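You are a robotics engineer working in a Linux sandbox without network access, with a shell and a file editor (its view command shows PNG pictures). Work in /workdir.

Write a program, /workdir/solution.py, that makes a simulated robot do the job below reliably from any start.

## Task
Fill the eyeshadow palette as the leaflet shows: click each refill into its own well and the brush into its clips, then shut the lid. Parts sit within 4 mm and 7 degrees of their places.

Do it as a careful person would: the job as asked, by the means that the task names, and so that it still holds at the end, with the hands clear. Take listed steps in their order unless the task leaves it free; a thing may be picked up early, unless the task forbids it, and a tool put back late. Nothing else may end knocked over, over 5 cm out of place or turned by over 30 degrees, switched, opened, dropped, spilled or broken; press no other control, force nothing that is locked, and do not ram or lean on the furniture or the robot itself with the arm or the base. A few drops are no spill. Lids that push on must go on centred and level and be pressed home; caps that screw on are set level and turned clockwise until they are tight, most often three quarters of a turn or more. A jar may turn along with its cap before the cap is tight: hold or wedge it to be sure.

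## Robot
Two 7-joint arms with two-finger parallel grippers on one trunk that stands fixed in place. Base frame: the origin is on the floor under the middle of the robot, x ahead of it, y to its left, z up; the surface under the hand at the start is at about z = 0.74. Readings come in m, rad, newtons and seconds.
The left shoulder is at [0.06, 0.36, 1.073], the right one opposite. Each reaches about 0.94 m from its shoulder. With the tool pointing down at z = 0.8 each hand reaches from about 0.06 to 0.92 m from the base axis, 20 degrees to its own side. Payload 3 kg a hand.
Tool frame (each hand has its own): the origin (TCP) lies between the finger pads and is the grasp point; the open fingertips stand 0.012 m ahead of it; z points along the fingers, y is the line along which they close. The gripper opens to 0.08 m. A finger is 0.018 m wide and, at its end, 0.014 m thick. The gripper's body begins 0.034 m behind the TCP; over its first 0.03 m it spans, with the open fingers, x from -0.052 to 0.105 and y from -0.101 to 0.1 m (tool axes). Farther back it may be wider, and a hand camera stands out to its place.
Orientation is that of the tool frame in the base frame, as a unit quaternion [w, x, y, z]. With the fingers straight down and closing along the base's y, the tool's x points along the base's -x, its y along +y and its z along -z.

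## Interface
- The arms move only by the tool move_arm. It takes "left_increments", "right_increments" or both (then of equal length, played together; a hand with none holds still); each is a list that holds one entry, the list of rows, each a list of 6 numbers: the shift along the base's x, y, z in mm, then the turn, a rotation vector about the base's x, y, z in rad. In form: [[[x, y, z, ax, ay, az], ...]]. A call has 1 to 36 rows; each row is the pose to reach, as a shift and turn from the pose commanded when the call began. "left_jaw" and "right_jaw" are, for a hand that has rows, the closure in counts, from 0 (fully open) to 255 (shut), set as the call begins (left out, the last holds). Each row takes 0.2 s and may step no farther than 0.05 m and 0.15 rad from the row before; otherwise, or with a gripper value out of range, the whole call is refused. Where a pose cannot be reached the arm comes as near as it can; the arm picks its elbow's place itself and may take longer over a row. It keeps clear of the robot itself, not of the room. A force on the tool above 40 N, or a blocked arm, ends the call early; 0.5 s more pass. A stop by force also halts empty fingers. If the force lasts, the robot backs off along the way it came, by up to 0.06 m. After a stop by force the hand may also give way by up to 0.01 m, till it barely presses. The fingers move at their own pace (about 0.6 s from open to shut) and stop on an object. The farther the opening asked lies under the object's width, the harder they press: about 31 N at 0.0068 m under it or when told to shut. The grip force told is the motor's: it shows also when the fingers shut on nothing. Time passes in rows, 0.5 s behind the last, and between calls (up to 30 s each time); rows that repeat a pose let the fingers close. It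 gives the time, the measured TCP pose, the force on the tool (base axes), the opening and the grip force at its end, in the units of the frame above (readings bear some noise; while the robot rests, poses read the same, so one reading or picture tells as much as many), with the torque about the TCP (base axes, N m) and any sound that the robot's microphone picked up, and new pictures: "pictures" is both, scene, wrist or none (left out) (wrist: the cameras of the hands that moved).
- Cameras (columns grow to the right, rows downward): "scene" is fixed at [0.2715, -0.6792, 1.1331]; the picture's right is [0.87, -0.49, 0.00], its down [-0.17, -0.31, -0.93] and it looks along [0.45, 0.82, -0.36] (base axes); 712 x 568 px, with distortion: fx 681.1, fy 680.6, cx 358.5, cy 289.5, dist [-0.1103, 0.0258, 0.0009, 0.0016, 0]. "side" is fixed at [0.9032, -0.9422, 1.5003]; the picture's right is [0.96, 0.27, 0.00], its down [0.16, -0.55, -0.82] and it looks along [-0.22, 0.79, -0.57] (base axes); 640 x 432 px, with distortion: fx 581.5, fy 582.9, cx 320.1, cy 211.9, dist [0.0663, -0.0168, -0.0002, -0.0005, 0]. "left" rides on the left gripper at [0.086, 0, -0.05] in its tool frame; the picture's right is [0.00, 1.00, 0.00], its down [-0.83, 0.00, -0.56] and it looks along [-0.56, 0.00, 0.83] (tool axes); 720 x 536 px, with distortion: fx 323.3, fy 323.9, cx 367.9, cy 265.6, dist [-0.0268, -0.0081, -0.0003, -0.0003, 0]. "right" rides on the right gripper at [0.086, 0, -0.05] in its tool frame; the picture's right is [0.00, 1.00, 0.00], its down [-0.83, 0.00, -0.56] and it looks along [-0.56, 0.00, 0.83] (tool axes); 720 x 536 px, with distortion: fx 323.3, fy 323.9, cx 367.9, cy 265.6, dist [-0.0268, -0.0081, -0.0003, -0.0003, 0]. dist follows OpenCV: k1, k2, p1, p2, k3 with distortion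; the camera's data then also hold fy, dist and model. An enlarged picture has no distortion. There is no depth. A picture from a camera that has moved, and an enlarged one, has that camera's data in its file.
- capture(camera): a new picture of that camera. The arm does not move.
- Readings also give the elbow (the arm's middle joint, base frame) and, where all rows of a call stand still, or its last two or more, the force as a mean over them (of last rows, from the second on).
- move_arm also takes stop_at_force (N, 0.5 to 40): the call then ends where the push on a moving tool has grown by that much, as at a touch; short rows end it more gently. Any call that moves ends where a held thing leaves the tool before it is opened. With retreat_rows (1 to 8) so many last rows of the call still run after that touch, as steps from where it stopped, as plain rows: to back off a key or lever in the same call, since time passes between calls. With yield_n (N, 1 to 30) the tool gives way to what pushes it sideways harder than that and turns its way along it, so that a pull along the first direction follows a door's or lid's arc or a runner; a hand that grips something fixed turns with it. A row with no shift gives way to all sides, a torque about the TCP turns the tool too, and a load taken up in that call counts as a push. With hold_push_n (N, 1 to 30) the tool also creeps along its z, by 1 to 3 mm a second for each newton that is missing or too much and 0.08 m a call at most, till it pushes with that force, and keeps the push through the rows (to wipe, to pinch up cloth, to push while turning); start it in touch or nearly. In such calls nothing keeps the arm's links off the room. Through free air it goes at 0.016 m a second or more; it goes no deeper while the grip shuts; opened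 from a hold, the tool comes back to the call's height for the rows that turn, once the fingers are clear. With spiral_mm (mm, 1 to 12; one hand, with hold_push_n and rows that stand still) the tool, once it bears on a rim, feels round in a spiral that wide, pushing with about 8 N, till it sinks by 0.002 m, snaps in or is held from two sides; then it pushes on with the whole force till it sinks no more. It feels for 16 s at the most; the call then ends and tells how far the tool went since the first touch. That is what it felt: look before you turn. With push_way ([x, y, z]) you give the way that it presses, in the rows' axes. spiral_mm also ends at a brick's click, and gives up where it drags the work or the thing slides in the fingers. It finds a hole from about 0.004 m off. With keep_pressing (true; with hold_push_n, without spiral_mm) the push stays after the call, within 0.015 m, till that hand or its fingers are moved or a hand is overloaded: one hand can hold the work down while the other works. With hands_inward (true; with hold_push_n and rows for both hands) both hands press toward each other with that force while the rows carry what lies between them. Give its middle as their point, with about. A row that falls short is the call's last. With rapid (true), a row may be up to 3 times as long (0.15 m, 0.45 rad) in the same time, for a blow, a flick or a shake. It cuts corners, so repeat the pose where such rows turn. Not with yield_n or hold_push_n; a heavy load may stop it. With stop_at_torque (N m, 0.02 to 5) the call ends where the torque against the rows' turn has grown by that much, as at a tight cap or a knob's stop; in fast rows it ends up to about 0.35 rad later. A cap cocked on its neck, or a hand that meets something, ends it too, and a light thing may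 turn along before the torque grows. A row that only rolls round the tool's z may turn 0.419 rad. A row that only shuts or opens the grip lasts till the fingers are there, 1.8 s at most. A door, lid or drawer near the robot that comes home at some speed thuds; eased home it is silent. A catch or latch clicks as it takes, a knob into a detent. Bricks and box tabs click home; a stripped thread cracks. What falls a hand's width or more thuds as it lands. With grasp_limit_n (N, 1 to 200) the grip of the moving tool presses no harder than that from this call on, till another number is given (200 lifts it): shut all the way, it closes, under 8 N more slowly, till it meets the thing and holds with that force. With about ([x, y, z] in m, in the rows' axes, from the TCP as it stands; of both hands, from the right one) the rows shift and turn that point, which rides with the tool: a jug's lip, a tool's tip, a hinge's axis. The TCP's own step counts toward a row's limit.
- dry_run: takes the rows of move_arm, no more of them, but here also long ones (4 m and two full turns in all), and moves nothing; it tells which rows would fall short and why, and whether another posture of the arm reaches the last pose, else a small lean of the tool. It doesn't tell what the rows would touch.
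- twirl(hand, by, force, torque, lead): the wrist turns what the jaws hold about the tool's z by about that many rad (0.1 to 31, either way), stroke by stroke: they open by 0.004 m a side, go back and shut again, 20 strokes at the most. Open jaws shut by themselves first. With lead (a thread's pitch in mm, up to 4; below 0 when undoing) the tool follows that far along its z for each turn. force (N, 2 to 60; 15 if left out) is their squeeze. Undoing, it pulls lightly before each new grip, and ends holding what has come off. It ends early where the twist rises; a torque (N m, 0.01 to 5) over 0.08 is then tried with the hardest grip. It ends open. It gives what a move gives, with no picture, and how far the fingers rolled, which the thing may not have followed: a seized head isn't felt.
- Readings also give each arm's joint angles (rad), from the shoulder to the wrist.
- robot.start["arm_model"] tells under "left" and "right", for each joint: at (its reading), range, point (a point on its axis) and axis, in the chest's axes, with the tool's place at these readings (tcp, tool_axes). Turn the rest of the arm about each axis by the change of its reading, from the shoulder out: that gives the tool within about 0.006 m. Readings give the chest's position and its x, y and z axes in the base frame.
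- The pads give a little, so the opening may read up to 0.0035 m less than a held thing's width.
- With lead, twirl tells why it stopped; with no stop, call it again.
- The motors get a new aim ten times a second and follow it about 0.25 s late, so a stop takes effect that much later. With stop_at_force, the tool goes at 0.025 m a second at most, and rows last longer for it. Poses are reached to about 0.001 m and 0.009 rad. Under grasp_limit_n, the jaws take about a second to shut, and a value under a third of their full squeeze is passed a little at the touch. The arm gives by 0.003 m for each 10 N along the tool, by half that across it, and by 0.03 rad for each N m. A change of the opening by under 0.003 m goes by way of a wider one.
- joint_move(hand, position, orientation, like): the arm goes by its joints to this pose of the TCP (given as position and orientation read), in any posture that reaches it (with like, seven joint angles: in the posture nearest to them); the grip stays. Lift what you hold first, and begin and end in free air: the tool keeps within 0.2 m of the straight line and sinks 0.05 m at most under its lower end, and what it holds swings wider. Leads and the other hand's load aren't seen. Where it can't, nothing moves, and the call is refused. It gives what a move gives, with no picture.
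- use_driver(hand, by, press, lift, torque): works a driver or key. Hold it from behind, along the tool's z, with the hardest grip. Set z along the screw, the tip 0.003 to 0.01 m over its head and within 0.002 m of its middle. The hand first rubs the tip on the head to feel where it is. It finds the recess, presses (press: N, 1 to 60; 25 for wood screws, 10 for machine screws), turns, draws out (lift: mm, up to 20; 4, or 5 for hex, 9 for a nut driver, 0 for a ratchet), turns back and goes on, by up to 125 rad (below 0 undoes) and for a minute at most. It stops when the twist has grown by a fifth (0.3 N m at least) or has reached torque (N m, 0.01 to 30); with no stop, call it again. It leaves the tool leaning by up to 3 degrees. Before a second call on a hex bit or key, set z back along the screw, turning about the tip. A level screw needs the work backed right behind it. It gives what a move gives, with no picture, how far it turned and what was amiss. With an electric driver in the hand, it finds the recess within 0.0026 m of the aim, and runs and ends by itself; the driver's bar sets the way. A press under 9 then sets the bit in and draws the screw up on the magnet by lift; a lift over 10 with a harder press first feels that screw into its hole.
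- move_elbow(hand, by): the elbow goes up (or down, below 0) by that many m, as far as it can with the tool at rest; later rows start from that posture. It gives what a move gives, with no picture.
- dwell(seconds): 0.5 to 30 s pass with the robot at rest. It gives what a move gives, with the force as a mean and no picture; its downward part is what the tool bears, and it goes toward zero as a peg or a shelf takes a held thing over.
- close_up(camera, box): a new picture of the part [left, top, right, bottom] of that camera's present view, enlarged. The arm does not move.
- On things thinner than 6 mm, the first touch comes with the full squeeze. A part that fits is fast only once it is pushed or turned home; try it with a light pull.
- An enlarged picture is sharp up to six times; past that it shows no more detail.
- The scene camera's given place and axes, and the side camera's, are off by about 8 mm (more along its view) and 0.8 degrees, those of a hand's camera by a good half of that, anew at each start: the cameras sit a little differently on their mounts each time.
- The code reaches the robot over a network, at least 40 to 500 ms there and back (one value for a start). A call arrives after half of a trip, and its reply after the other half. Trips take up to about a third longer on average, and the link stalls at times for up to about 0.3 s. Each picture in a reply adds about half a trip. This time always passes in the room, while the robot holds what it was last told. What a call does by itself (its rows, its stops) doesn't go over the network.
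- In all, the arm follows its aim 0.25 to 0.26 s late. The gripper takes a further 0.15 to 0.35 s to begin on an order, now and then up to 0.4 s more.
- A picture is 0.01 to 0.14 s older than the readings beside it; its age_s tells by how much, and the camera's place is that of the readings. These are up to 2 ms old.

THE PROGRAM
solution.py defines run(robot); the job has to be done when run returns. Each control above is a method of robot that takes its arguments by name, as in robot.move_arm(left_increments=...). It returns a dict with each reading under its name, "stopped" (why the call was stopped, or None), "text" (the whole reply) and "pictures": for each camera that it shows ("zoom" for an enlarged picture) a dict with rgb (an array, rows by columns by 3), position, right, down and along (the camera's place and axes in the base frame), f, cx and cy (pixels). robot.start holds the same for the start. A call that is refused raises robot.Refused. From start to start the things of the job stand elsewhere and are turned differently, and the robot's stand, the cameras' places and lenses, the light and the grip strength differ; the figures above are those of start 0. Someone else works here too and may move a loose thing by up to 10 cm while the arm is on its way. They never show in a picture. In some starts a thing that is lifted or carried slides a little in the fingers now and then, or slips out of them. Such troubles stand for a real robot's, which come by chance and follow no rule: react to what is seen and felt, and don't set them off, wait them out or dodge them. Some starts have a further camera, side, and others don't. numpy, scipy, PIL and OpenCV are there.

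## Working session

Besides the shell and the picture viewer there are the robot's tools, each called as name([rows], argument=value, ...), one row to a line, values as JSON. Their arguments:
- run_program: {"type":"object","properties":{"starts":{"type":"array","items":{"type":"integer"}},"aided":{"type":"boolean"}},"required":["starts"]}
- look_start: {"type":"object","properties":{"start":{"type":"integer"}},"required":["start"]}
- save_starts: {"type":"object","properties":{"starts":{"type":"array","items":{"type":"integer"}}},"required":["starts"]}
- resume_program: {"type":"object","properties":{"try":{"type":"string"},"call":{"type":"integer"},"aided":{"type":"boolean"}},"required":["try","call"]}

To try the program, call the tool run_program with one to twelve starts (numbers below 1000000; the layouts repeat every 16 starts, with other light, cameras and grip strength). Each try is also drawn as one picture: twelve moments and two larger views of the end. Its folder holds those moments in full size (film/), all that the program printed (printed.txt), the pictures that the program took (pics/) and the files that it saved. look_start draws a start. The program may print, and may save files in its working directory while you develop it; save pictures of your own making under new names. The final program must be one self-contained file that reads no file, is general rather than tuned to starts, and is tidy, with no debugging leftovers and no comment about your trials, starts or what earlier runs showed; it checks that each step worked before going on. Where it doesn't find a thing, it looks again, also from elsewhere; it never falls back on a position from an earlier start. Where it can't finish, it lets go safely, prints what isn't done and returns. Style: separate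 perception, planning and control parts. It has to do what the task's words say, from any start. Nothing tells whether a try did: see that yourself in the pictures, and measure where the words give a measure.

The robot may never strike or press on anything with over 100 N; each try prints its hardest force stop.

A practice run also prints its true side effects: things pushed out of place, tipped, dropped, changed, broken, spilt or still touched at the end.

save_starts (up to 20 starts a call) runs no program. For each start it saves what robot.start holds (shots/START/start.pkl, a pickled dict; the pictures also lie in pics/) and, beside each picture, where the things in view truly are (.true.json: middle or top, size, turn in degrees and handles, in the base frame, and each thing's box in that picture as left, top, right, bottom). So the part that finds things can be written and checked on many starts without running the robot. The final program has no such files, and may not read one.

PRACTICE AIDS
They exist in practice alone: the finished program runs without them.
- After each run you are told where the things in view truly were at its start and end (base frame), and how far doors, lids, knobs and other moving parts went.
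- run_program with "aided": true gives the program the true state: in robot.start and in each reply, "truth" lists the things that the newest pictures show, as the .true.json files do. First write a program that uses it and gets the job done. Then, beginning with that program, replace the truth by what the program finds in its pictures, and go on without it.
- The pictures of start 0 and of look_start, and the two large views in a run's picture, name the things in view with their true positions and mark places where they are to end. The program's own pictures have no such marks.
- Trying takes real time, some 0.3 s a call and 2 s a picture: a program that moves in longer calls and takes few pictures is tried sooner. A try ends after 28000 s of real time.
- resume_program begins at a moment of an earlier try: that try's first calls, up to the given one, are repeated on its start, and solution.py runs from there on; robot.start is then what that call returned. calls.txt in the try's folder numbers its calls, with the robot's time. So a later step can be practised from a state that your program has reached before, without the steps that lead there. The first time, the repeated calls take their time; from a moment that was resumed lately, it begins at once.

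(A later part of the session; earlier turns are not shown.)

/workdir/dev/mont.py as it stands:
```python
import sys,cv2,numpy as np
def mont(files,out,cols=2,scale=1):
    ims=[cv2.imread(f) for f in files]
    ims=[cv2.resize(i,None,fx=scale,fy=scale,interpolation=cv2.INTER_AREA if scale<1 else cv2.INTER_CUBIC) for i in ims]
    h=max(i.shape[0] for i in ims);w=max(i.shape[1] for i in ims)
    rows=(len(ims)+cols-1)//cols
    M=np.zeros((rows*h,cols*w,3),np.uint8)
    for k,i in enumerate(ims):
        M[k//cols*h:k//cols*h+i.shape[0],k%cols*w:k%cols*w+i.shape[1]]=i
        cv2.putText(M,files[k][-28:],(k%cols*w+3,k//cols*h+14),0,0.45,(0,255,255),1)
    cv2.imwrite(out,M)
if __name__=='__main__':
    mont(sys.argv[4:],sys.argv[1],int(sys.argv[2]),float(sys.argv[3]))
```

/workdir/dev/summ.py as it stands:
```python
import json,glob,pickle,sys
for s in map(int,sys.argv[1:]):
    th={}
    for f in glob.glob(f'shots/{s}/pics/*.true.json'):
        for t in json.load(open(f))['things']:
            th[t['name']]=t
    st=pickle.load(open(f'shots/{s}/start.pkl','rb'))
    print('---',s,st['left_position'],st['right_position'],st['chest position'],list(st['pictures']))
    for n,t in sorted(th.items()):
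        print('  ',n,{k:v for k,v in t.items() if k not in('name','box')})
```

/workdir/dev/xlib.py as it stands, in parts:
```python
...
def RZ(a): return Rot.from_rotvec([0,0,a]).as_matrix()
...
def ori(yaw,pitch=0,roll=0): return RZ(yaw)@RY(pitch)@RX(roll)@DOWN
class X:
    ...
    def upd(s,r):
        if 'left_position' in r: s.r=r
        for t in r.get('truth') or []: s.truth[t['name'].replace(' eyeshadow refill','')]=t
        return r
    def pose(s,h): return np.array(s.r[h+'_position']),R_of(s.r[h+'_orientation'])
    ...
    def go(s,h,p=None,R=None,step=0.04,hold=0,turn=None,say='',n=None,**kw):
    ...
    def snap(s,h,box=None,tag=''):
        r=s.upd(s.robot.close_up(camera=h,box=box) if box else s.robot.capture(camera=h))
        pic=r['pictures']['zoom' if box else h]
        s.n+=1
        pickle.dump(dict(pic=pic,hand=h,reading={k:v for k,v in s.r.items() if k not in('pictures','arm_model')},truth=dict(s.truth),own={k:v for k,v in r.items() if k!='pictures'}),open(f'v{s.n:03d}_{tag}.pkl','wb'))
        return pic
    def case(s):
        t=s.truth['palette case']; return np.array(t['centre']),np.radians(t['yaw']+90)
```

```bash
cd /workdir; cut -c1-260 runs/004_start1/printed.txt | head -n 34 | sed 's/stopped in row.*//' ; head -n1 runs/004_start1/printed.txt | cut -c 250-1500; ls runs/004_start1; python3 -c "
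import pickle
d=pickle.load(open('runs/004_start1/v001_cal.pkl','rb')); print({k:v for k,v in d['own'].items() if k!='truth'})"
```

```text
 t 2.7 p [ 0.4004 -0.4204  1.0491] err [ 0.4 -0.4 -0.9] [0. 0. 0.] F [0.8, 0.1, 0.2] T [-0.01, 0.02, 0.01] w 0.0802 0.0  []
{'stopped': None, 'text': 'left hand would fall short: row 2, 3, 5 (row 2: the arm is stretched; short by 0.071 m and 0.0 rad; another posture of the arm reaches the last pose)', 'left hand would fall short': 'row 2, 3, 5 (row 2: the arm is stretched; short by
 t 5.2 p [ 0.6072 -0.0247  0.8913] err [ 1.   0.3 -0.6] [0. 0. 0.] F [-0.2, -0.1, 0.3] T [0.0, 0.0, 0.01] w 0.0799 0.1  []
 t 8.3 p [ 0.6428 -0.0124  0.8984] err [-1.1 -0.4  0.8] [ 0.16  0.11 -0.03] F [0.2, -0.2, 0.0] T [0.02, 0.0, 0.0] w 0.0799 0.0  []
 t 11.4 p [0.6895 0.0116 0.908 ] err [ 0.7  0.1 -0.5] [-0.19  0.17 -0.04] F [0.9, -0.2, 0.2] T [-0.02, 0.01, 0.01] w 0.0799 0.0  []
 t 14.5 p [0.6288 0.0256 0.9088] err [-0.6  0.3  0.3] [-0.09  0.06 -0.15] F [0.8, 0.0, 0.3] T [-0.01, -0.03, 0.01] w 0.0799 0.1  []
 t 18.8 p [ 0.6399 -0.0349  0.8983] err [0.6 0.1 0.7] [0.1  0.06 0.17] F [0.3, -0.4, 0.7] T [0.0, -0.01, 0.0] w 0.0799 0.0  []
 t 21.1 p [0.4912 0.0526 0.8966] err [ 0.2 -0.4 -0.4] [-0.13 -0.22 -0.06] F [1.4, -0.5, 0.6] T [-0.01, 0.01, 0.0] w 0.0491 0.0  []
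 t 22.3 p [0.4896 0.0517 0.7872] err [-1.4 -1.3  0.2] [0.13 0.22 0.05] F [0.5, 0.4, 0.9] T [0.01, -0.03, 0.0] w 0.0491 0.0  []
servo t 23.0 p [0.4909 0.0533 0.787 ] err [-0.1  0.3  0. ] [0.13 0.22 0.17] F [-0.8, 0.1, -0.6] T [0.03, 0.04, 0.01] w 0.0491 0.1  []
servo t 23.9 p [0.4909 0.0536 0.7861] err [-0.1  0.6 -0.9] [-0.12 -0.11 -0.4 ] F [-0.9, 0.7, 0.0] T [-0.02, -0.02, 0.01] w 0.0491 0.1  []
servo t 24.7 p [0.4917 0.0529 0.7875] err [ 0.7 -0.1  0.5] [-0.12 -0.11  0.17] F [0.1, 0.0, -0.1] T [0.0, -0.04, -0.02] w 0.0491 0.1  []
 t 26.7 p [0.4913 0.0519 0.7601] err [ 0.3 -1.1  0.1] [0.25 0.21 0.17] F [0.4, 0.6, 0.4] T [0.01, 0.0, 0.03] w 0.0491 0.0  []
 t 27.4 p [0.4903 0.054  0.7595] err [-0.7  1.  -0.5] [-0.12 -0.11 -0.29] F [-0.1, 0.1, -0.4] T [-0.01, -0.02, 0.01] w 0.0491 0.0  []
 t 29.5 p [0.4904 0.0541 0.7595] err [0.1 0.1 0. ] [0. 0. 0.] F [-0.1, -0.8, -0.2] T [-0.01, -0.04, 0.03] w 0.0314 26.9  []
 t 30.6 p [0.4911 0.0535 0.8068] err [ 0.1  0.5 -0.2] [-0.12 -0.11  0.17] F [0.0, -0.7, -0.8] T [-0.01, 0.0, -0.01] w 0.0314 26.9  []
{'name': 'cream eyeshadow refill', 'centre': [0.492, 0.053, 0.794], 'size': [0.032, 0.032, 0.014], 'yaw': -8.0, 'tilt': 0, 'foot_top_z': [0.787, 0.802]}
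 t 32.3 p [0.6818 0.0189 0.8193] err [-0.2 -0.1 -0.7] [0.23 0.   0.  ] F [0.4, 0.1, -0.4] T [0.0, -0.02, -0.02] w 0.0314 26.8  []
 t 33.2 p [0.6812 0.019  0.7841] err [-0.8  0.  -0.9] [-0.11  0.34 -0.11] F [-0.1, -0.1, 0.1] T [0.01, 0.02, 0.02] w 0.0314 26.8  []
servo t 34.0 p [0.6823 0.0195 0.7859] err [0.3 0.5 0.9] [0.23 0.   0.  ] F [0.0, -0.5, -0.4] T [-0.03, -0.02, -0.01] w 0.0314 26.5  []
servo t 34.8 p [0.6827 0.0178 0.7859] err [ 0.7 -1.2  0.9] [-0.46 -0.23 -0.11] F [-0.2, -0.2, 0.2] T [0.01, 0.01, 0.01] w 0.0314 26.7  []
servo t 35.5 p [0.6825 0.0196 0.7846] err [ 0.5  0.6 -0.4] [ 0.23 -0.11  0.  ] F [-0.9, -0.6, 0.2] T [-0.01, -0.03, 0.03] w 0.0314 26.9  []
{'name': 'cream eyeshadow refill', 'centre': [0.684, 0.02, 0.772], 'size': [0.032, 0.032, 0.014], 'yaw': 0.0, 'tilt': 1, 'foot_top_z': [0.765, 0.779]}
down t 37.1 p [0.6824 0.0191 0.7737] err [ 0.4  0.1 18.7] [ 0.23 -0.11 -0.11] F [0.0, -1.0, 0.6] T [0.0, -0.01, 0.02] w 0.0314 26.6 
{'name': 'cream eyeshadow refill', 'centre': [0.684, 0.019, 0.761], 'size': [0.032, 0.032, 0.014], 'yaw': 0.0, 'tilt': 0, 'foot_top_z': [0.754, 0.768]}
down2 t 38.5 p [0.6814 0.019  0.7725] err [-0.6  0.  17.5] [0.11 0.   0.  ] F [-1.7, -0.2, 0.8] T [0.0, 0.05, -0.01] w 0.0314 26.3 
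{'name': 'cream eyeshadow refill', 'centre': [0.683, 0.019, 0.76], 'size': [0.032, 0.032, 0.014], 'yaw': 0.0, 'tilt': 1, 'foot_top_z': [0.753, 0.767]}
 t 40.5 p [0.6815 0.019  0.7726] err [0.1 0.  0.1] [0. 0. 0.] F [1.3, 1.0, -0.6] T [-0.01, 0.0, -0.02] w 0.039 0.0  []
 t 41.3 p [0.6809 0.0195 0.8031] err [-0.6  0.5  0.5] [0. 0. 0.] F [0.7, 0.7, -0.8] T [-0.04, -0.01, -0.02] w 0.039 0.0  []
{'name': 'cream eyeshadow refill', 'centre': [0.682, 0.019, 0.757], 'size': [0.032, 0.032, 0.014], 'yaw': 0.0, 'tilt': 0, 'foot_top_z': [0.75, 0.764]} {'name': 'palette case', 'centre': [0.649, -0.025, 0.751], 'size': [0.14, 0.12, 0.023], 'yaw': -90.0, 'tilt':
 t 43.6 p [0.6814 0.0187 0.8039] err [ 0.5 -0.8  0.8] [0. 0. 0.] F [-0.5, -1.0, 0.1] T [0.0, -0.02, -0.03] w 0.0001 20.1  []
press t 45.9 p [0.6829 0.0185 0.7756] err [ 0.9 -0.5 20.6] [0.11 0.   0.  ] F [-0.2, -0.5, 0.4] T [0.01, -0.01, 0.01] w 0.0001 19.9 
press t 47.2 p [0.6828 0.0185 0.7756] err [ 0.8 -0.5 20.6] [0.11 0.   0.  ] F [-1.4, 1.6, 2.5] T [0.01, -0.01, 0.0] w 0.0001 19.4 
{'name': 'cream eyeshadow refill', 'centre': [0.682, 0.019, 0.756], 'size': [0.032, 0.032, 0.014], 'yaw': 0.0, 'tilt': 0, 'foot_top_z': [0.749, 0.763]}

calls.txt
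film
film.png
pics
printed.txt
solution.py
v001_cal.pkl
v002_cal.pkl
v003_cal.pkl
v004_cal.pkl
v005_cal.pkl
v006_pre.pkl
v007_at.pkl
v008_grip.pkl
v009_lift.pkl
v010_hover.pkl
v011_down.pkl
v012_down2.pkl
v013_after.pkl
v014_shut.pkl
v015_press.pkl
v016_after.pkl
{'stopped': None, 'text': '2.30 times; it has an f, cx and cy of its own', '2.30 times; it has an f, cx and cy of its own': ''}
```

```bash
cd /workdir; cat > dev/pk.py <<'E'
import sys,pickle,cv2,numpy as np,os
from mont import mont
out,cols,sc=sys.argv[1],int(sys.argv[2]),float(sys.argv[3]); fs=[]
os.makedirs('/tmp/pk',exist_ok=True)
for f in sys.argv[4:]:
    d=pickle.load(open(f,'rb')); o='/tmp/pk/'+f.split('/')[-2][:12]+os.path.basename(f)[:-4]+'.png'
    cv2.imwrite(o,d['pic']['rgb'][...,::-1]); fs.append(o)
mont(fs,out,cols,sc)
E
python3 dev/pk.py dev/m1.png 4 0.66 runs/004_start1/v0{02,03,05,06,07,08,09,10,11,13,14,15}*.pkl
```

```text
(no output)
```

View /workdir/dev/m1.png

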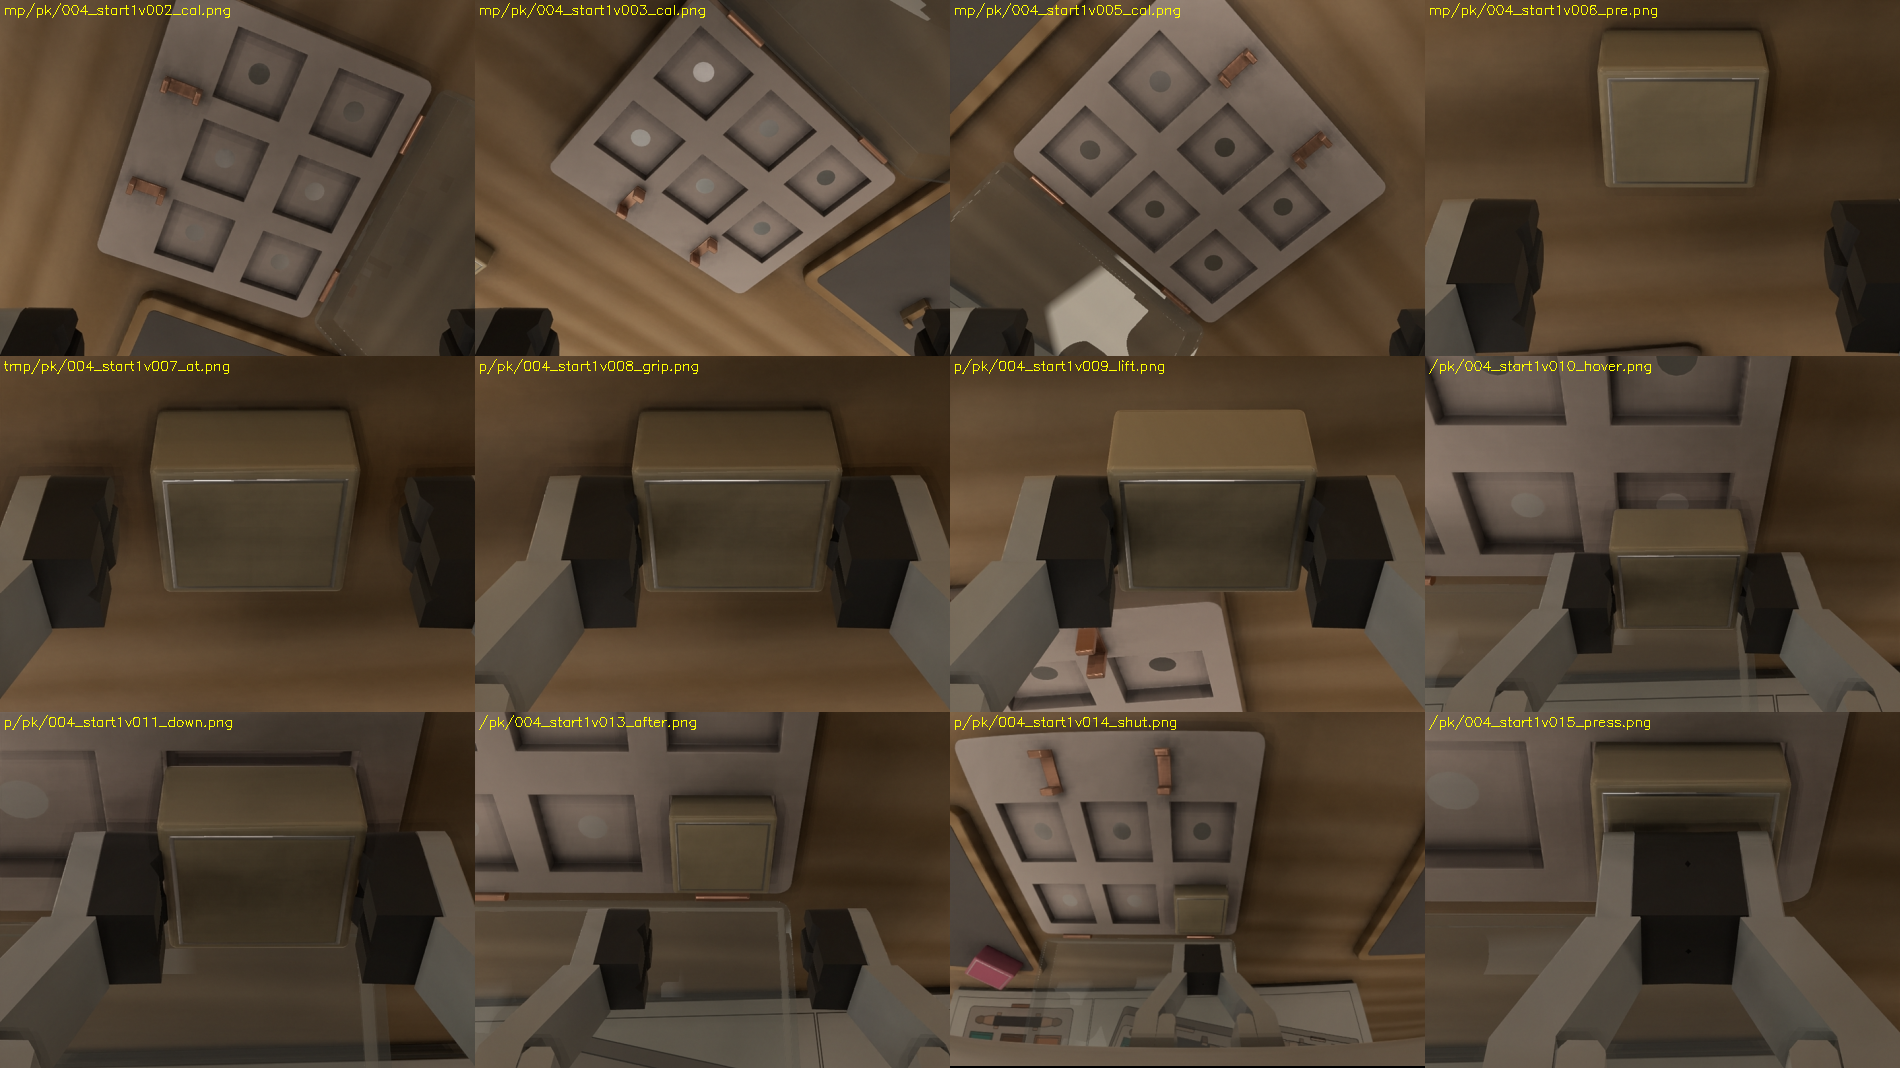

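```bash
cd /workdir
cat > dev/ba0.py <<'E'
import pickle,glob,numpy as np,cv2,sys
from scipy.spatial.transform import Rotation as Rot
from scipy.optimize import least_squares
np.set_printoptions(precision=3,suppress=True,linewidth=150)
def load(f):
    d=pickle.load(open(f,'rb')); p=d['pic']
    R=np.array([p['right'],p['down'],p['along']]).T; U,_,V=np.linalg.svd(R)
    return dict(img=p['rgb'].astype(np.float32),R=U@V,t=np.array(p['position']),f=p['f'],c=np.array([p['cx'],p['cy']]),d=d)
V=[load(f) for f in sorted(glob.glob('runs/004_start1/v*cal.pkl'))]
def model(g):
    w,pv,u0,u1,ua,ub,hv=g/1000; P=[];N=[];K=[]
    s=np.linspace(-.8,.8,9)
    for u in(u0,u1):
        for v in(-pv,0,pv):
            for n in[(1,0),(-1,0),(0,1),(0,-1)]:
                for a in s: P.append([u+w/2*(n[0]-a*n[1]),v+w/2*(n[1]+a*n[0]),0]);N.append([*n,0]);K.append(0)
    for a in np.linspace(-.85,.85,25):
        P+=[[ua,a*.07,0],[ub,a*.07,0],[a*.06,hv,0],[a*.06,-hv,0]];N+=[[1,0,0],[-1,0,0],[0,-1,0],[0,1,0]];K+=[1]*4
    return np.array(P),np.array(N,float),np.array(K)
def proj(v,P,he,dv=np.zeros(6)):
    R=v['R']@Rot.from_rotvec((he[3:]+dv[3:])/1000).as_matrix(); t=v['t']+v['R']@(he[:3]+dv[:3])/1000
    Q=(P-t)@R; return Q[:,:2]/Q[:,2:]*v['f']+v['c']
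def world(P,c): return P@Rot.from_rotvec([0,0,c[3]/1000]).as_matrix().T+c[:3]/1000
def search(v,q,n,r):
    s=np.arange(-r-1,r+1.01,.5); g=v['img'].mean(2); tn=n[:,::-1]*[1,-1]; prof=0
    for k in(-3,-1.5,0,1.5,3):
        xy=(q[:,None]+tn[:,None]*k+n[:,None]*s[None,:,None]).astype(np.float32)
        prof=prof+cv2.remap(g,xy[...,0],xy[...,1],cv2.INTER_LINEAR,borderValue=np.nan)/5
    G=np.nan_to_num(prof[:,4:]-prof[:,:-4]); s=s[2:-2]; i=G[:,1:-1].argmax(1)+1; k=np.arange(len(q))
    a,b,c=G[k,i-1],G[k,i],G[k,i+1]; off=s[i]+.5*np.clip(.5*(a-c)/np.minimum(a-2*b+c,-1e-6),-1,1)
    return q+n*off[:,None],b
x=np.r_[np.zeros(6),649,-25,754,0,33,44,-15,33,-60,60,70,np.zeros(6*len(V))]
for it,(r,sig) in enumerate([(25,1e-3),(14,1e-3),(8,1e-3),(5,1e-3),(5,1),(3,1),(3,1)]):
    P,N,K=model(x[10:17]); obs=[]
    for j,v in enumerate(V):
        dv=x[17+6*j:23+6*j]; q=proj(v,world(P,x[6:10]),x[:6],dv); T=np.cross(N,[0,0,1])
        tq=proj(v,world(P+T*1e-4,x[6:10]),x[:6],dv)-q; n=tq[:,::-1]*[1,-1]; n/=np.linalg.norm(n,axis=1)[:,None]
        n*=np.sign(((proj(v,world(P+N*1e-4,x[6:10]),x[:6],dv)-q)*n).sum(1))[:,None]
        e,b=search(v,q,n,r); obs.append((e,n,(b>3)*np.where(K,0.1,1)))
    def res(x):
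        P,N,K=model(x[10:17]); W=world(P,x[6:10])
        return np.concatenate([((proj(v,W,x[:6],x[17+6*j:23+6*j])-e)*n).sum(1)*w for j,(v,(e,n,w)) in enumerate(zip(V,obs))]+[x[17:]/sig/np.tile([1,1,1,5,5,5],len(V)),(x[10:17]-[33,44,-15,33,-60,60,70])*([100,100,100,100,100,100,100] if it<3 else np.array([0,100,100,0,0,0,0])),x[:6]/10])
    o=least_squares(res,x,loss='soft_l1',f_scale=1,x_scale='jac'); x=o.x
    print(it,np.median(abs(o.fun[abs(o.fun)>1e-9])).round(3),x[:17])
print(x[17:].reshape(-1,6))
for v in V:
    rd=v['d']['reading']; q=rd['left_orientation']; Rt=Rot.from_quat([*q[1:],q[0]]).as_matrix()
    print(Rt.T@(v['t']-rd['left_position'])*1000,(Rt.T@v['R']).ravel(),v['f'],v['c'])
E
python3 dev/ba0.py
```

```text
0 0.176 [ -5.424   4.22   -7.382   6.291   4.671  -3.782 648.211 -24.333 753.858  -1.21   32.994  43.999 -15.004  33.003 -60.     60.     70.   ]
1 0.126 [ -5.536   4.163  -7.453   6.316   4.899  -6.477 648.197 -24.348 753.69    1.791  32.993  44.005 -14.999  32.999 -60.     60.     70.   ]
2 0.126 [ -5.552   4.175  -7.46    6.344   4.966  -6.474 648.198 -24.348 753.701   1.811  32.993  44.005 -14.999  32.999 -60.     60.     70.   ]
3 0.108 [ -5.566   4.154  -7.323   6.278   5.03   -6.527 648.21  -24.35  753.696   1.867  32.945  43.999 -15.     32.964 -59.924  59.92   69.947]
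4 0.036 [ -4.4     3.308  -6.136   5.503   0.354   0.208 648.298 -24.344 752.282  -6.054  32.955  44.    -15.     32.995 -59.949  59.952  69.956]
5 0.034 [ -4.375   3.293  -6.14    5.476   0.275   0.382 648.292 -24.323 752.28   -6.213  32.953  44.    -15.     32.997 -59.947  59.849  69.956]
6 0.034 [ -4.378   3.288  -6.126   5.49    0.283   0.382 648.29  -24.323 752.265  -6.203  32.953  44.    -15.     32.997 -59.946  59.85   69.955]
[[ 0.027  0.023 -0.275  0.128  0.178 -0.018]
 [-0.092  0.148  0.133  0.256 -0.387 -0.119]
 [ 0.04  -0.161  0.307  0.973  0.698  0.288]
 [ 0.08  -0.096 -0.227  0.072 -0.219  0.184]
 [-0.096  0.117  0.009 -0.208 -0.192 -0.238]]
[ 86.6   0.3 -50.6] [ 0.001 -0.827 -0.561  1.     0.     0.001 -0.    -0.561  0.827] 742.5 [366.7 268.9]
[ 86.743   0.095 -50.727] [-0.    -0.828 -0.561  1.    -0.    -0.     0.    -0.561  0.828] 742.5 [366.7 268.9]
[ 86.174  -0.495 -50.884] [-0.001 -0.827 -0.563  1.    -0.001 -0.001  0.001 -0.563  0.827] 742.5 [366.7 268.9]
[ 86.594  -0.204 -50.298] [ 0.    -0.827 -0.563  1.     0.001 -0.001  0.002 -0.563  0.827] 742.5 [366.7 268.9]
[ 86.294   0.665 -50.407] [ 0.    -0.827 -0.562  1.     0.    -0.     0.    -0.562  0.827] 742.5 [366.7 268.9]
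```

```bash
cd /workdir; cat > dev/x2.py <<'E'
def run(robot):
    x=X(robot); h='left'
    x.go('right',[0.4,-0.42,1.05])
    x.go(h,[0.66,-0.0,0.85],ori(0))
    x.go(h,[0.66,-0.0,0.80],ori(0),hold=2)
    x.snap(h,[130,50,610,410],'m'); prev=None
    for d,hold in [([0,0,0],0),([0,0,0],2),([1,0,0],0),([1,0,0],0),([-1,0,0],0),([0,.5,0],0),([0,.5,0],0),([0,-.5,0],0),([0,0,-10],0),([0,0,0],0),([0,0,10],2),([.3,.3,0],2),([-.3,-.3,0],2),([5,5,0],2),([-5,-5,0],2),([0,0,-15],4)]:
        p0=x.pose(h)[0]
        r=x.upd(robot.move_arm(left_increments=[[d+[0,0,0]]*(1+hold)]))
        pic=x.snap(h,[130,50,610,410],'m')
        c=np.array(pic['position'])
        print(d,hold,'read',((x.pose(h)[0]-p0)*1000).round(1),'cam',None if prev is None else ((c-prev)*1000).round(1),pic['along'],r['left_joint angles']); prev=c
E
cat dev/xlib.py dev/x2.py > solution.py
```

```text
(no output)
```

run_program(starts=[1])

```text
start 1: the program ran to its end; ended at 23 s after 36 calls; force stops 0; side effects: none; picture: runs/005_start1/film.png
truly, at the start (base frame, m): palette case middle [0.649, -0.025, 0.751], turned -90.0 degrees; cream eyeshadow refill middle [0.491, 0.053, 0.747], turned -9.0 degrees; pink eyeshadow refill middle [0.749, -0.155, 0.756], turned 42.0 degrees; purple eyeshadow refill middle [0.589, 0.224, 0.753], turned -6.0 degrees; orange eyeshadow refill middle [0.781, 0.357, 0.747], turned -99.0 degrees; brown eyeshadow refill middle [0.676, 0.388, 0.747], turned -176.0 degrees; teal eyeshadow refill middle [0.7, -0.274, 0.756], turned -63.0 degrees; eyeshadow brush middle [0.541, -0.209, 0.745], turned -49.0 degrees; refill board middle [0.673, 0.255, 0.744], turned -90.0 degrees; brush board middle [0.691, -0.219, 0.75], turned -92.0 degrees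; palette lid middle [0.756, -0.025, 0.797], turned to 125.0 degrees (shut 0.0, open 125.0); palette leaflet middle [0.893, -0.029, 0.873], turned -87.0 degrees
truly, at the end (base frame, m): palette case middle [0.649, -0.025, 0.751], turned -90.0 degrees; cream eyeshadow refill middle [0.491, 0.053, 0.747], turned -9.0 degrees; pink eyeshadow refill middle [0.749, -0.155, 0.756], turned 42.0 degrees; purple eyeshadow refill middle [0.589, 0.224, 0.753], turned -6.0 degrees; orange eyeshadow refill middle [0.781, 0.357, 0.747], turned -99.0 degrees; brown eyeshadow refill middle [0.676, 0.388, 0.747], turned -176.0 degrees; teal eyeshadow refill middle [0.7, -0.274, 0.756], turned -63.0 degrees; eyeshadow brush middle [0.541, -0.209, 0.745], turned -49.0 degrees; palette lid middle [0.756, -0.025, 0.797], turned to 125.0 degrees (shut 0.0, open 125.0); brush board middle [0.691, -0.219, 0.75], turned -92.0 degrees; palette leaflet middle [0.893, -0.029, 0.873], turned -87.0 degrees; refill board middle [0.673, 0.255, 0.744], turned -90.0 degrees
truly, parts that move: palette lid turns from 0 (shut) to 125 (open) degrees: 125 at the start, 125 to 125 on the way, 125 at the end
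 t 2.0 p [ 0.3992 -0.4203  1.0484] err [-0.8 -0.3 -1.6] [ 0.23 -0.11  0.11] F [-0.1, 0.5, -0.1] T [0.0, 0.01, 0.0] w 0.0802 0.2  []
 t 4.0 p [ 0.6612 -0.0001  0.8495] err [ 1.2 -0.1 -0.5] [0.11 0.   0.11] F [-0.6, 0.2, -0.4] T [-0.01, 0.0, 0.01] w 0.0799 0.1  []
 t 5.3 p [0.6593 0.0001 0.8001] err [-0.7  0.1  0.1] [0. 0. 0.] F [-0.4, -0.1, -0.2] T [-0.02, -0.02, 0.01] w 0.0799 0.0  []
[0, 0, 0] 0 read [0.  0.  0.2] cam None [ 0.5615  0.0004 -0.8275] [0.447, 0.82, 0.112, 1.564, -0.117, 0.763, 0.607]
[0, 0, 0] 2 read [0. 0. 0.] cam [0. 0. 0.] [ 0.5615  0.0004 -0.8275] [0.447, 0.82, 0.112, 1.564, -0.117, 0.763, 0.607]
[1, 0, 0] 0 read [0. 0. 0.] cam [0.  0.1 0. ] [ 0.5615  0.0004 -0.8275] [0.447, 0.82, 0.112, 1.564, -0.117, 0.763, 0.607]
[1, 0, 0] 0 read [1.9 0.1 0.1] cam [1.5 0.2 0.2] [ 0.5613  0.0009 -0.8275] [0.445, 0.824, 0.11, 1.557, -0.117, 0.766, 0.606]
[-1, 0, 0] 0 read [-0.9 -0.5  0. ] cam [-0.5 -0.5  0. ] [ 0.5616  0.0006 -0.8274] [0.447, 0.824, 0.11, 1.559, -0.117, 0.766, 0.607]
[0, 0.5, 0] 0 read [-0.7  0.6  1. ] cam [-0.8  0.6  1. ] [ 0.5621  0.0005 -0.8271] [0.447, 0.819, 0.112, 1.564, -0.117, 0.764, 0.607]
[0, 0.5, 0] 0 read [-0.1 -0.1 -1.2] cam [ 0.  -0.1 -1.3] [ 0.5615  0.0008 -0.8274] [0.447, 0.822, 0.11, 1.564, -0.117, 0.763, 0.607]
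[0, -0.5, 0] 0 read [0.1 0.  0.2] cam [0.  0.  0.1] [ 0.5616  0.0007 -0.8274] [0.447, 0.822, 0.11, 1.564, -0.117, 0.763, 0.607]
[0, 0, -10] 0 read [-0.4 -0.8 -9.5] cam [-0.3 -1.  -9.8] [ 0.5619  0.0001 -0.8272] [0.449, 0.841, 0.108, 1.557, -0.119, 0.75, 0.609]
[0, 0, 0] 0 read [0.3 0.5 0. ] cam [0.4 0.6 0.2] [ 0.5617  0.0007 -0.8273] [0.449, 0.841, 0.108, 1.557, -0.119, 0.75, 0.609]
[0, 0, 10] 2 read [ 0.1 -0.3  9.5] cam [-0.1  0.   9.7] [ 0.5613  0.0008 -0.8276] [0.447, 0.822, 0.11, 1.562, -0.117, 0.764, 0.607]
[0.3, 0.3, 0] 2 read [0.4 1.1 0.1] cam [0.7 0.8 0. ] [ 0.5616  0.0006 -0.8274] [0.447, 0.822, 0.11, 1.562, -0.117, 0.764, 0.607]
[-0.3, -0.3, 0] 2 read [ 0.3 -1.5 -0.3] cam [-0.2 -1.5 -0.1] [ 0.5615  0.0007 -0.8275] [0.449, 0.826, 0.11, 1.557, -0.117, 0.766, 0.609]
[5, 5, 0] 2 read [4.1 5.4 0.2] cam [4.3 5.4 0.2] [ 0.5617  0.0008 -0.8274] [0.44, 0.827, 0.11, 1.553, -0.115, 0.768, 0.597]
[-5, -5, 0] 2 read [-4.8 -4.3  0.1] cam [-4.5 -4.3  0. ] [ 0.5615  0.0003 -0.8275] [0.447, 0.822, 0.11, 1.562, -0.117, 0.763, 0.607]
[0, 0, -15] 4 read [  0.2  -0.3 -14.8] cam [  0.1  -0.2 -14.7] [ 0.5615  0.0007 -0.8275] [0.45, 0.852, 0.106, 1.552, -0.119, 0.745, 0.609]
```

```bash
cd /workdir; cat > dev/ba1.py <<'E'
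src=open('dev/ba0.py').read().split('x=np.r_[np.zeros(6),649')[0].replace("runs/004_start1/v*cal.pkl","runs/005_start1/v*_m.pkl")
exec(src)
g=np.array([32.95,44,-15,33,-59.95,59.95,69.95]); P,N,K=model(g); P,N=P[K==0],N[K==0]
he=np.array([-5.5,4.15,-7.3,6.3,5,-6.5]); c=np.array([648.2,-24.35,753.7,1.8])
for v in V:
    for r in(14,8,4,3):
        q=proj(v,world(P,c),he); T=np.cross(N,[0,0,1])
        tq=proj(v,world(P+T*1e-4,c),he)-q; n=tq[:,::-1]*[1,-1]; n/=np.linalg.norm(n,axis=1)[:,None]
        n*=np.sign(((proj(v,world(P+N*1e-4,c),he)-q)*n).sum(1))[:,None]
        e,b=search(v,q,n,r)
        o=least_squares(lambda c:((proj(v,world(P,c),he)-e)*n).sum(1)*(b>3),c,loss='cauchy',f_scale=.5); c=o.x
    print('case seen',c,'cam given',(v['t']-V[0]['t'])*1000,'cam by vision',(v['t']-V[0]['t'])*1000-(c[:3]-(c0:=c if v is V[0] else c0)[:3]))
E
python3 dev/ba1.py
```

```text
case seen [648.647 -24.93  753.432   1.72 ] cam given [0. 0. 0.] cam by vision [0. 0. 0.]
case seen [648.591 -25.008 753.437   1.714] cam given [ 0.  -0.1  0.2] cam by vision [ 0.056 -0.022  0.195]
case seen [648.615 -24.994 753.483   1.691] cam given [ 0.  -0.1  0.2] cam by vision [ 0.031 -0.036  0.149]
case seen [648.594 -24.923 753.478   1.655] cam given [0.  0.  0.2] cam by vision [ 0.053 -0.007  0.154]
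case seen [648.469 -24.909 753.564   2.204] cam given [1.5 0.2 0.4] cam by vision [1.678 0.179 0.268]
case seen [648.728 -24.56  753.657   2.117] cam given [ 1.  -0.3  0.4] cam by vision [ 0.919 -0.67   0.174]
case seen [648.645 -24.652 753.658   1.902] cam given [0.2 0.3 1.4] cam by vision [0.202 0.022 1.174]
case seen [648.786 -24.731 753.531   1.968] cam given [0.2 0.2 0.1] cam by vision [0.061 0.001 0.001]
case seen [648.744 -24.729 753.494   2.003] cam given [0.2 0.2 0.2] cam by vision [ 0.102 -0.001  0.138]
case seen [648.649 -24.701 753.445   2.016] cam given [-0.1 -0.8 -9.6] cam by vision [-0.102 -1.029 -9.613]
case seen [648.771 -24.672 753.544   1.947] cam given [ 0.3 -0.2 -9.4] cam by vision [ 0.175 -0.458 -9.512]
case seen [648.753 -24.667 753.52    1.846] cam given [ 0.2 -0.2  0.3] cam by vision [ 0.094 -0.463  0.212]
case seen [648.847 -24.69  753.656   1.862] cam given [0.9 0.6 0.3] cam by vision [0.699 0.36  0.075]
case seen [648.528 -24.777 753.595   2.239] cam given [ 0.7 -0.9  0.2] cam by vision [ 0.819 -1.053  0.037]
case seen [648.571 -24.793 753.702   1.908] cam given [5.  4.5 0.4] cam by vision [5.076 4.363 0.129]
case seen [648.817 -24.737 753.756   1.918] cam given [0.5 0.2 0.4] cam by vision [0.33  0.007 0.076]
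case seen [648.674 -24.714 753.642   1.778] cam given [  0.6   0.  -14.3] cam by vision [  0.572  -0.216 -14.51 ]
```

```bash
cd /workdir
cat > dev/x3.py <<'E'
def say(x,n):
    t=x.truth[n]; print('   TRUTH',n,t['centre'],t.get('yaw'),t.get('tilt'),t.get('now',''))
def slow(x,h,dz,f,rate=1.0,**kw):
    p,R=x.pose(h); return x.go(h,p+[0,0,dz],n=min(36,int(abs(dz)*1000/rate)+1),stop_at_force=f,**kw)
def put(x,h,name,u,v,off=(0,0)):
    c,psi=x.case(); t=x.truth[name]; p=np.array(t['centre']); yaw=(np.radians(t['yaw'])+np.pi/4)%(np.pi/2)-np.pi/4
    R=ori(yaw); x.go(h,[p[0],p[1],.89],R,jaw=100); x.go(h,p+[0,0,.04],R); x.snap(h,[250,250,490,430],'pre'); x.go(h,p+[0,0,.014],R); x.go(h,jaw=255,hold=3)
    dz=x.pose(h)[0][2]-p[2]
    x.go(h,[p[0],p[1],.89],R); w=c+RZ(psi)@[u+off[0],v+off[1],0]; R=ori(psi)
    x.go(h,[w[0],w[1],.89],R); x.go(h,[w[0],w[1],.765+dz],R);x.snap(h,[190,200,550,470],'hover'); say(x,name)
    slow(x,h,-.01,3,.7,say='lower'); x.snap(h,[190,200,550,470],'low'); say(x,name)
    x.go(h,jaw=135,hold=3); x.go(h,[w[0],w[1],.79],R); x.go(h,jaw=255,hold=2);x.snap(h,[190,200,550,470],'rel'); say(x,name)
    x.go(h,[w[0],w[1],.781],R)
    for f in(3,6,12): slow(x,h,-.012,f,.5,say='press%d'%f)
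    x.go(h,[w[0],w[1],.85],R,pictures='wrist'); say(x,name)
def run(robot):
    x=X(robot); h='left'
    x.go('right',[0.4,-0.42,1.05])
    put(x,h,'brown',-.015,0)
    put(x,h,'orange',-.015,.044)
    x.go(h,[0.4,0.42,1.05]); h='right'
    c,psi=x.case(); t=x.truth['eyeshadow brush']; p=np.array(t['centre']); R=ori(np.radians(t['yaw']))
    x.go(h,[p[0],p[1],.89],R,jaw=160); x.go(h,p+[0,0,.05],R);x.snap(h,[130,100,610,460],'bpre'); x.go(h,p+[0,0,.009],R); x.go(h,jaw=255,hold=3)
    x.go(h,[p[0],p[1],.87],R); x.snap(h,None,'bheld'); say(x,'eyeshadow brush')
    w=c+RZ(psi)@[-.045,0,0]; R=ori(psi-np.pi/2)
    x.go(h,[w[0],w[1],.87],R); x.go(h,[w[0],w[1],.785],R); x.snap(h,[130,100,610,460],'bhover'); say(x,'eyeshadow brush')
    slow(x,h,-.02,3,.7,say='lower'); x.snap(h,[130,100,610,460],'blow'); x.snap('scene',[300,290,420,380],'blow'); say(x,'eyeshadow brush')
    x.go(h,jaw=200,hold=3); x.go(h,[w[0],w[1],.80],R); x.go(h,jaw=255,hold=2); x.snap(h,[130,100,610,460],'brel'); say(x,'eyeshadow brush')
    x.go(h,[w[0],w[1],.786],ori(psi-np.pi/2))
    for f in(3,6,12,20): slow(x,h,-.012,f,.5,say='press%d'%f)
    x.go(h,[w[0],w[1],.87],R,pictures='wrist'); say(x,'eyeshadow brush'); x.snap('scene',[300,290,420,380],'bend')
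E
cat dev/xlib.py dev/x3.py > solution.py; sed -i 's/^        return \[l for l in r\[.text.\].split(.\\n.) if not l.startswith((/&"stopped",/; s/r\[.stopped.\] or ../"STOP" if r["stopped"] else ""/' dev/xlib.py; cat dev/xlib.py dev/x3.py > solution.py; python3 dev/pk.py dev/m1.png 2 1.2 runs/004_start1/v00{6,9}*.pkl
```

```text
(no output)
```

View /workdir/dev/m1.png

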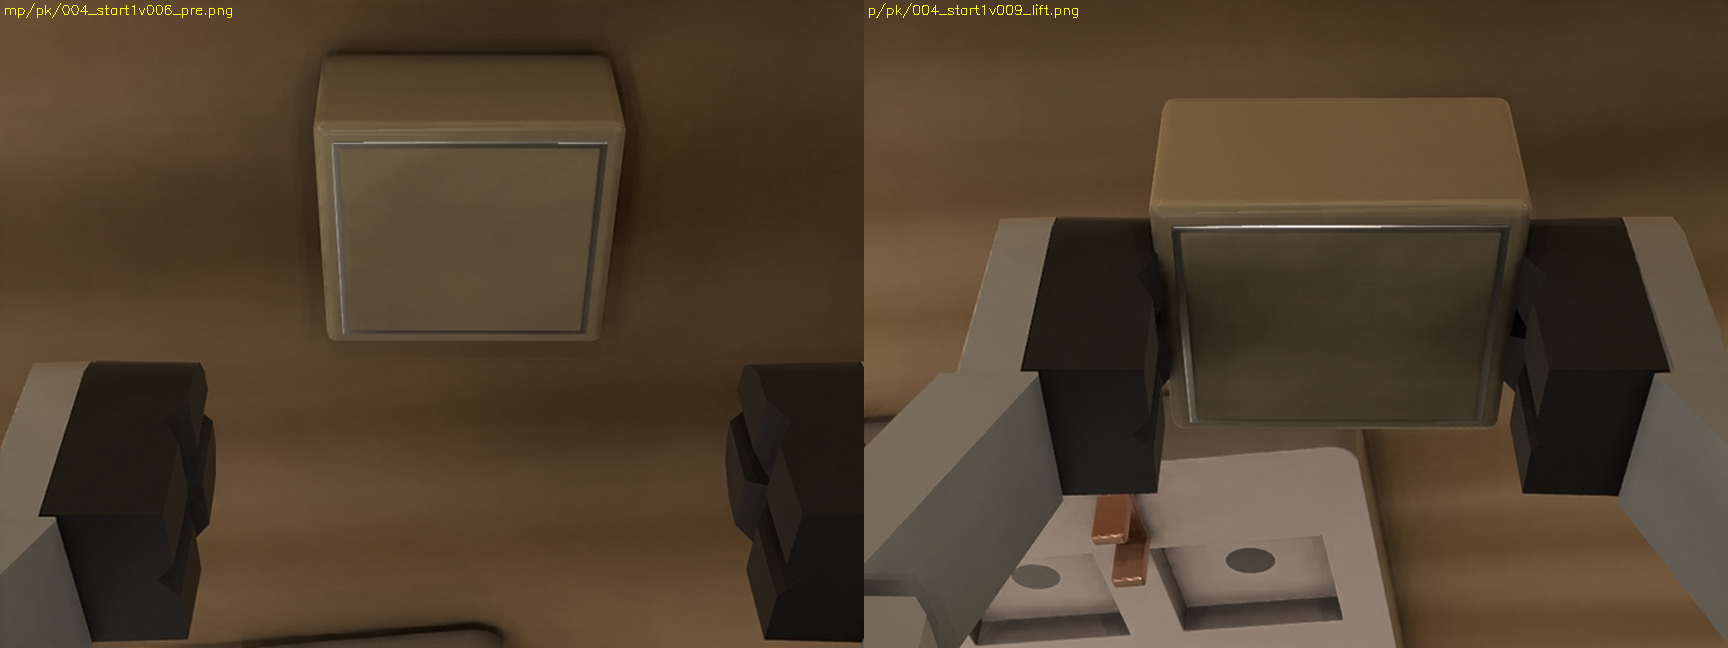

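run_program(starts=[1], aided=true)

```text
start 1: the program ran to its end; ended at 107 s after 66 calls; force stops 0; side effects: none; picture: runs/006_start1/film.png
truly, at the start (base frame, m): palette case middle [0.649, -0.025, 0.751], turned -90.0 degrees; cream eyeshadow refill middle [0.491, 0.053, 0.747], turned -9.0 degrees; pink eyeshadow refill middle [0.749, -0.155, 0.756], turned 42.0 degrees; purple eyeshadow refill middle [0.589, 0.224, 0.753], turned -6.0 degrees; orange eyeshadow refill middle [0.781, 0.357, 0.747], turned -99.0 degrees; brown eyeshadow refill middle [0.676, 0.388, 0.747], turned -176.0 degrees; teal eyeshadow refill middle [0.7, -0.274, 0.756], turned -63.0 degrees; eyeshadow brush middle [0.541, -0.209, 0.745], turned -49.0 degrees; refill board middle [0.673, 0.255, 0.744], turned -90.0 degrees; brush board middle [0.691, -0.219, 0.75], turned -92.0 degrees; palette lid middle [0.756, -0.025, 0.797], turned to 125.0 degrees (shut 0.0, open 125.0); palette leaflet middle [0.893, -0.029, 0.873], turned -87.0 degrees
truly, at the end (base frame, m): palette case middle [0.649, -0.025, 0.751], turned -90.0 degrees; cream eyeshadow refill middle [0.491, 0.053, 0.747], turned -9.0 degrees; pink eyeshadow refill middle [0.749, -0.155, 0.756], turned 42.0 degrees; purple eyeshadow refill middle [0.589, 0.224, 0.753], turned -6.0 degrees; orange eyeshadow refill middle [0.634, 0.019, 0.756], turned -90.0 degrees; brown eyeshadow refill middle [0.764, 0.429, 0.747], turned -178.0 degrees; teal eyeshadow refill middle [0.7, -0.274, 0.756], turned -63.0 degrees; eyeshadow brush middle [0.604, -0.024, 0.761], turned -90.0 degrees; palette lid middle [0.757, -0.025, 0.797], turned to 125.0 degrees (shut 0.0, open 125.0); brush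 board middle [0.691, -0.219, 0.75], turned -92.0 degrees; palette leaflet middle [0.893, -0.029, 0.873], turned -87.0 degrees; refill board middle [0.673, 0.255, 0.744], turned -90.0 degrees
truly, parts that move: palette lid turns from 0 (shut) to 125 (open) degrees: 125 at the start, 125 to 125 on the way, 125 at the end
0.2, 0.9] T [0.01, -0.03, 0.0] w 0.0303 0.1  []
 t 73.7 p [ 0.5416 -0.2095  0.7953] err [ 0.6 -0.5  0.3] [ 0.1  -0.05  0.07] F [-0.1, -1.2, 0.3] T [-0.02, -0.02, -0.03] w 0.0303 0.1  []
 t 74.8 p [ 0.5417 -0.209   0.7532] err [ 0.7  0.  -0.8] [ 0.1  -0.05  0.07] F [-0.5, -0.2, 0.0] T [-0.01, -0.06, -0.04] w 0.0303 0.1  []
 t 76.5 p [ 0.5417 -0.2092  0.7528] err [ 0.  -0.2 -0.4] [0. 0. 0.] F [0.7, -0.8, 0.4] T [-0.02, 0.0, -0.05] w 0.0099 26.5  []
 t 77.7 p [ 0.5396 -0.21    0.8703] err [-1.4 -1.   0.3] [0.05 0.1  0.07] F [-0.3, 0.0, -0.6] T [-0.01, 0.02, -0.04] w 0.0099 27.0  []
   TRUTH eyeshadow brush [0.539, -0.209, 0.863] -49.0 0 
 t 80.5 p [ 0.6028 -0.0251  0.8702] err [-1.2 -0.1  0.2] [-0.16 -0.    0.16] F [0.4, -0.2, 0.4] T [-0.03, 0.03, 0.0] w 0.0099 26.8  []
 t 82.6 p [ 0.6049 -0.0245  0.7845] err [ 0.9  0.5 -0.5] [-0.16 -0.   -0.49] F [0.5, 0.4, -0.1] T [-0.03, -0.01, -0.01] w 0.0099 27.0  []
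   TRUTH eyeshadow brush [0.605, -0.024, 0.777] -91.0 0 
lower t 87.9 p [ 0.6046 -0.025   0.7706] err [-0.3 -0.5  6.1] [0. 0. 0.] F [-1.0, -0.4, 0.2] T [0.03, 0.02, -0.01] w 0.0099 26.5 STOP []
   TRUTH eyeshadow brush [0.605, -0.024, 0.763] -91.0 0 
 t 89.9 p [ 0.606  -0.0249  0.7705] err [ 1.4  0.1 -0.1] [0. 0. 0.] F [0.3, 0.3, 0.4] T [-0.01, 0.01, -0.02] w 0.018 0.0  []
 t 90.8 p [ 0.6034 -0.0251  0.8016] err [-0.6 -0.1  1.6] [ 0.  0. -0.] F [0.2, 0.4, 0.6] T [-0.03, -0.03, 0.04] w 0.018 0.0  []
 t 92.4 p [ 0.6034 -0.0249  0.8016] err [0.  0.2 0. ] [0. 0. 0.] F [0.0, 0.2, -0.1] T [0.01, -0.01, -0.01] w 0.0002 21.0  []
   TRUTH eyeshadow brush [0.604, -0.024, 0.761] -90.0 14 
 t 93.3 p [ 0.604  -0.0252  0.7853] err [ 0.  -0.2 -0.7] [ 0.  0. -0.] F [0.2, 0.6, -0.3] T [0.0, -0.05, -0.01] w 0.0002 21.2  []
press3 t 96.8 p [ 0.6031 -0.0248  0.7789] err [-0.9  0.4  5.6] [0. 0. 0.] F [0.5, -0.7, -0.8] T [0.02, 0.0, 0.03] w 0.0002 20.7 STOP ['heard: snap']
press6 t 97.9 p [ 0.6034 -0.0243  0.7789] err [ 0.3  0.5 12. ] [0. 0. 0.] F [0.0, -0.5, -0.3] T [0.02, 0.01, 0.01] w 0.0002 21.4 STOP []
press12 t 101.1 p [ 0.6035 -0.0246  0.7789] err [ 0.1 -0.3 12. ] [-0.16  0.    0.  ] F [-0.6, -0.3, 1.1] T [-0.01, 0.02, 0.02] w 0.0002 20.7 STOP []
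press20 t 105.3 p [ 0.6036 -0.0245  0.7789] err [ 0.1  0.1 12. ] [0.16 0.   0.  ] F [0.2, -0.1, 1.7] T [0.0, -0.01, 0.01] w 0.0002 21.5 STOP []
 t 106.5 p [ 0.6036 -0.0247  0.8689] err [-0.4  0.3 -1.1] [ 0.  0. -0.] F [0.2, 0.0, 0.0] T [0.02, 0.01, -0.02] w 0.0002 21.4  []
   TRUTH eyeshadow brush [0.604, -0.024, 0.761] -90.0 14
```

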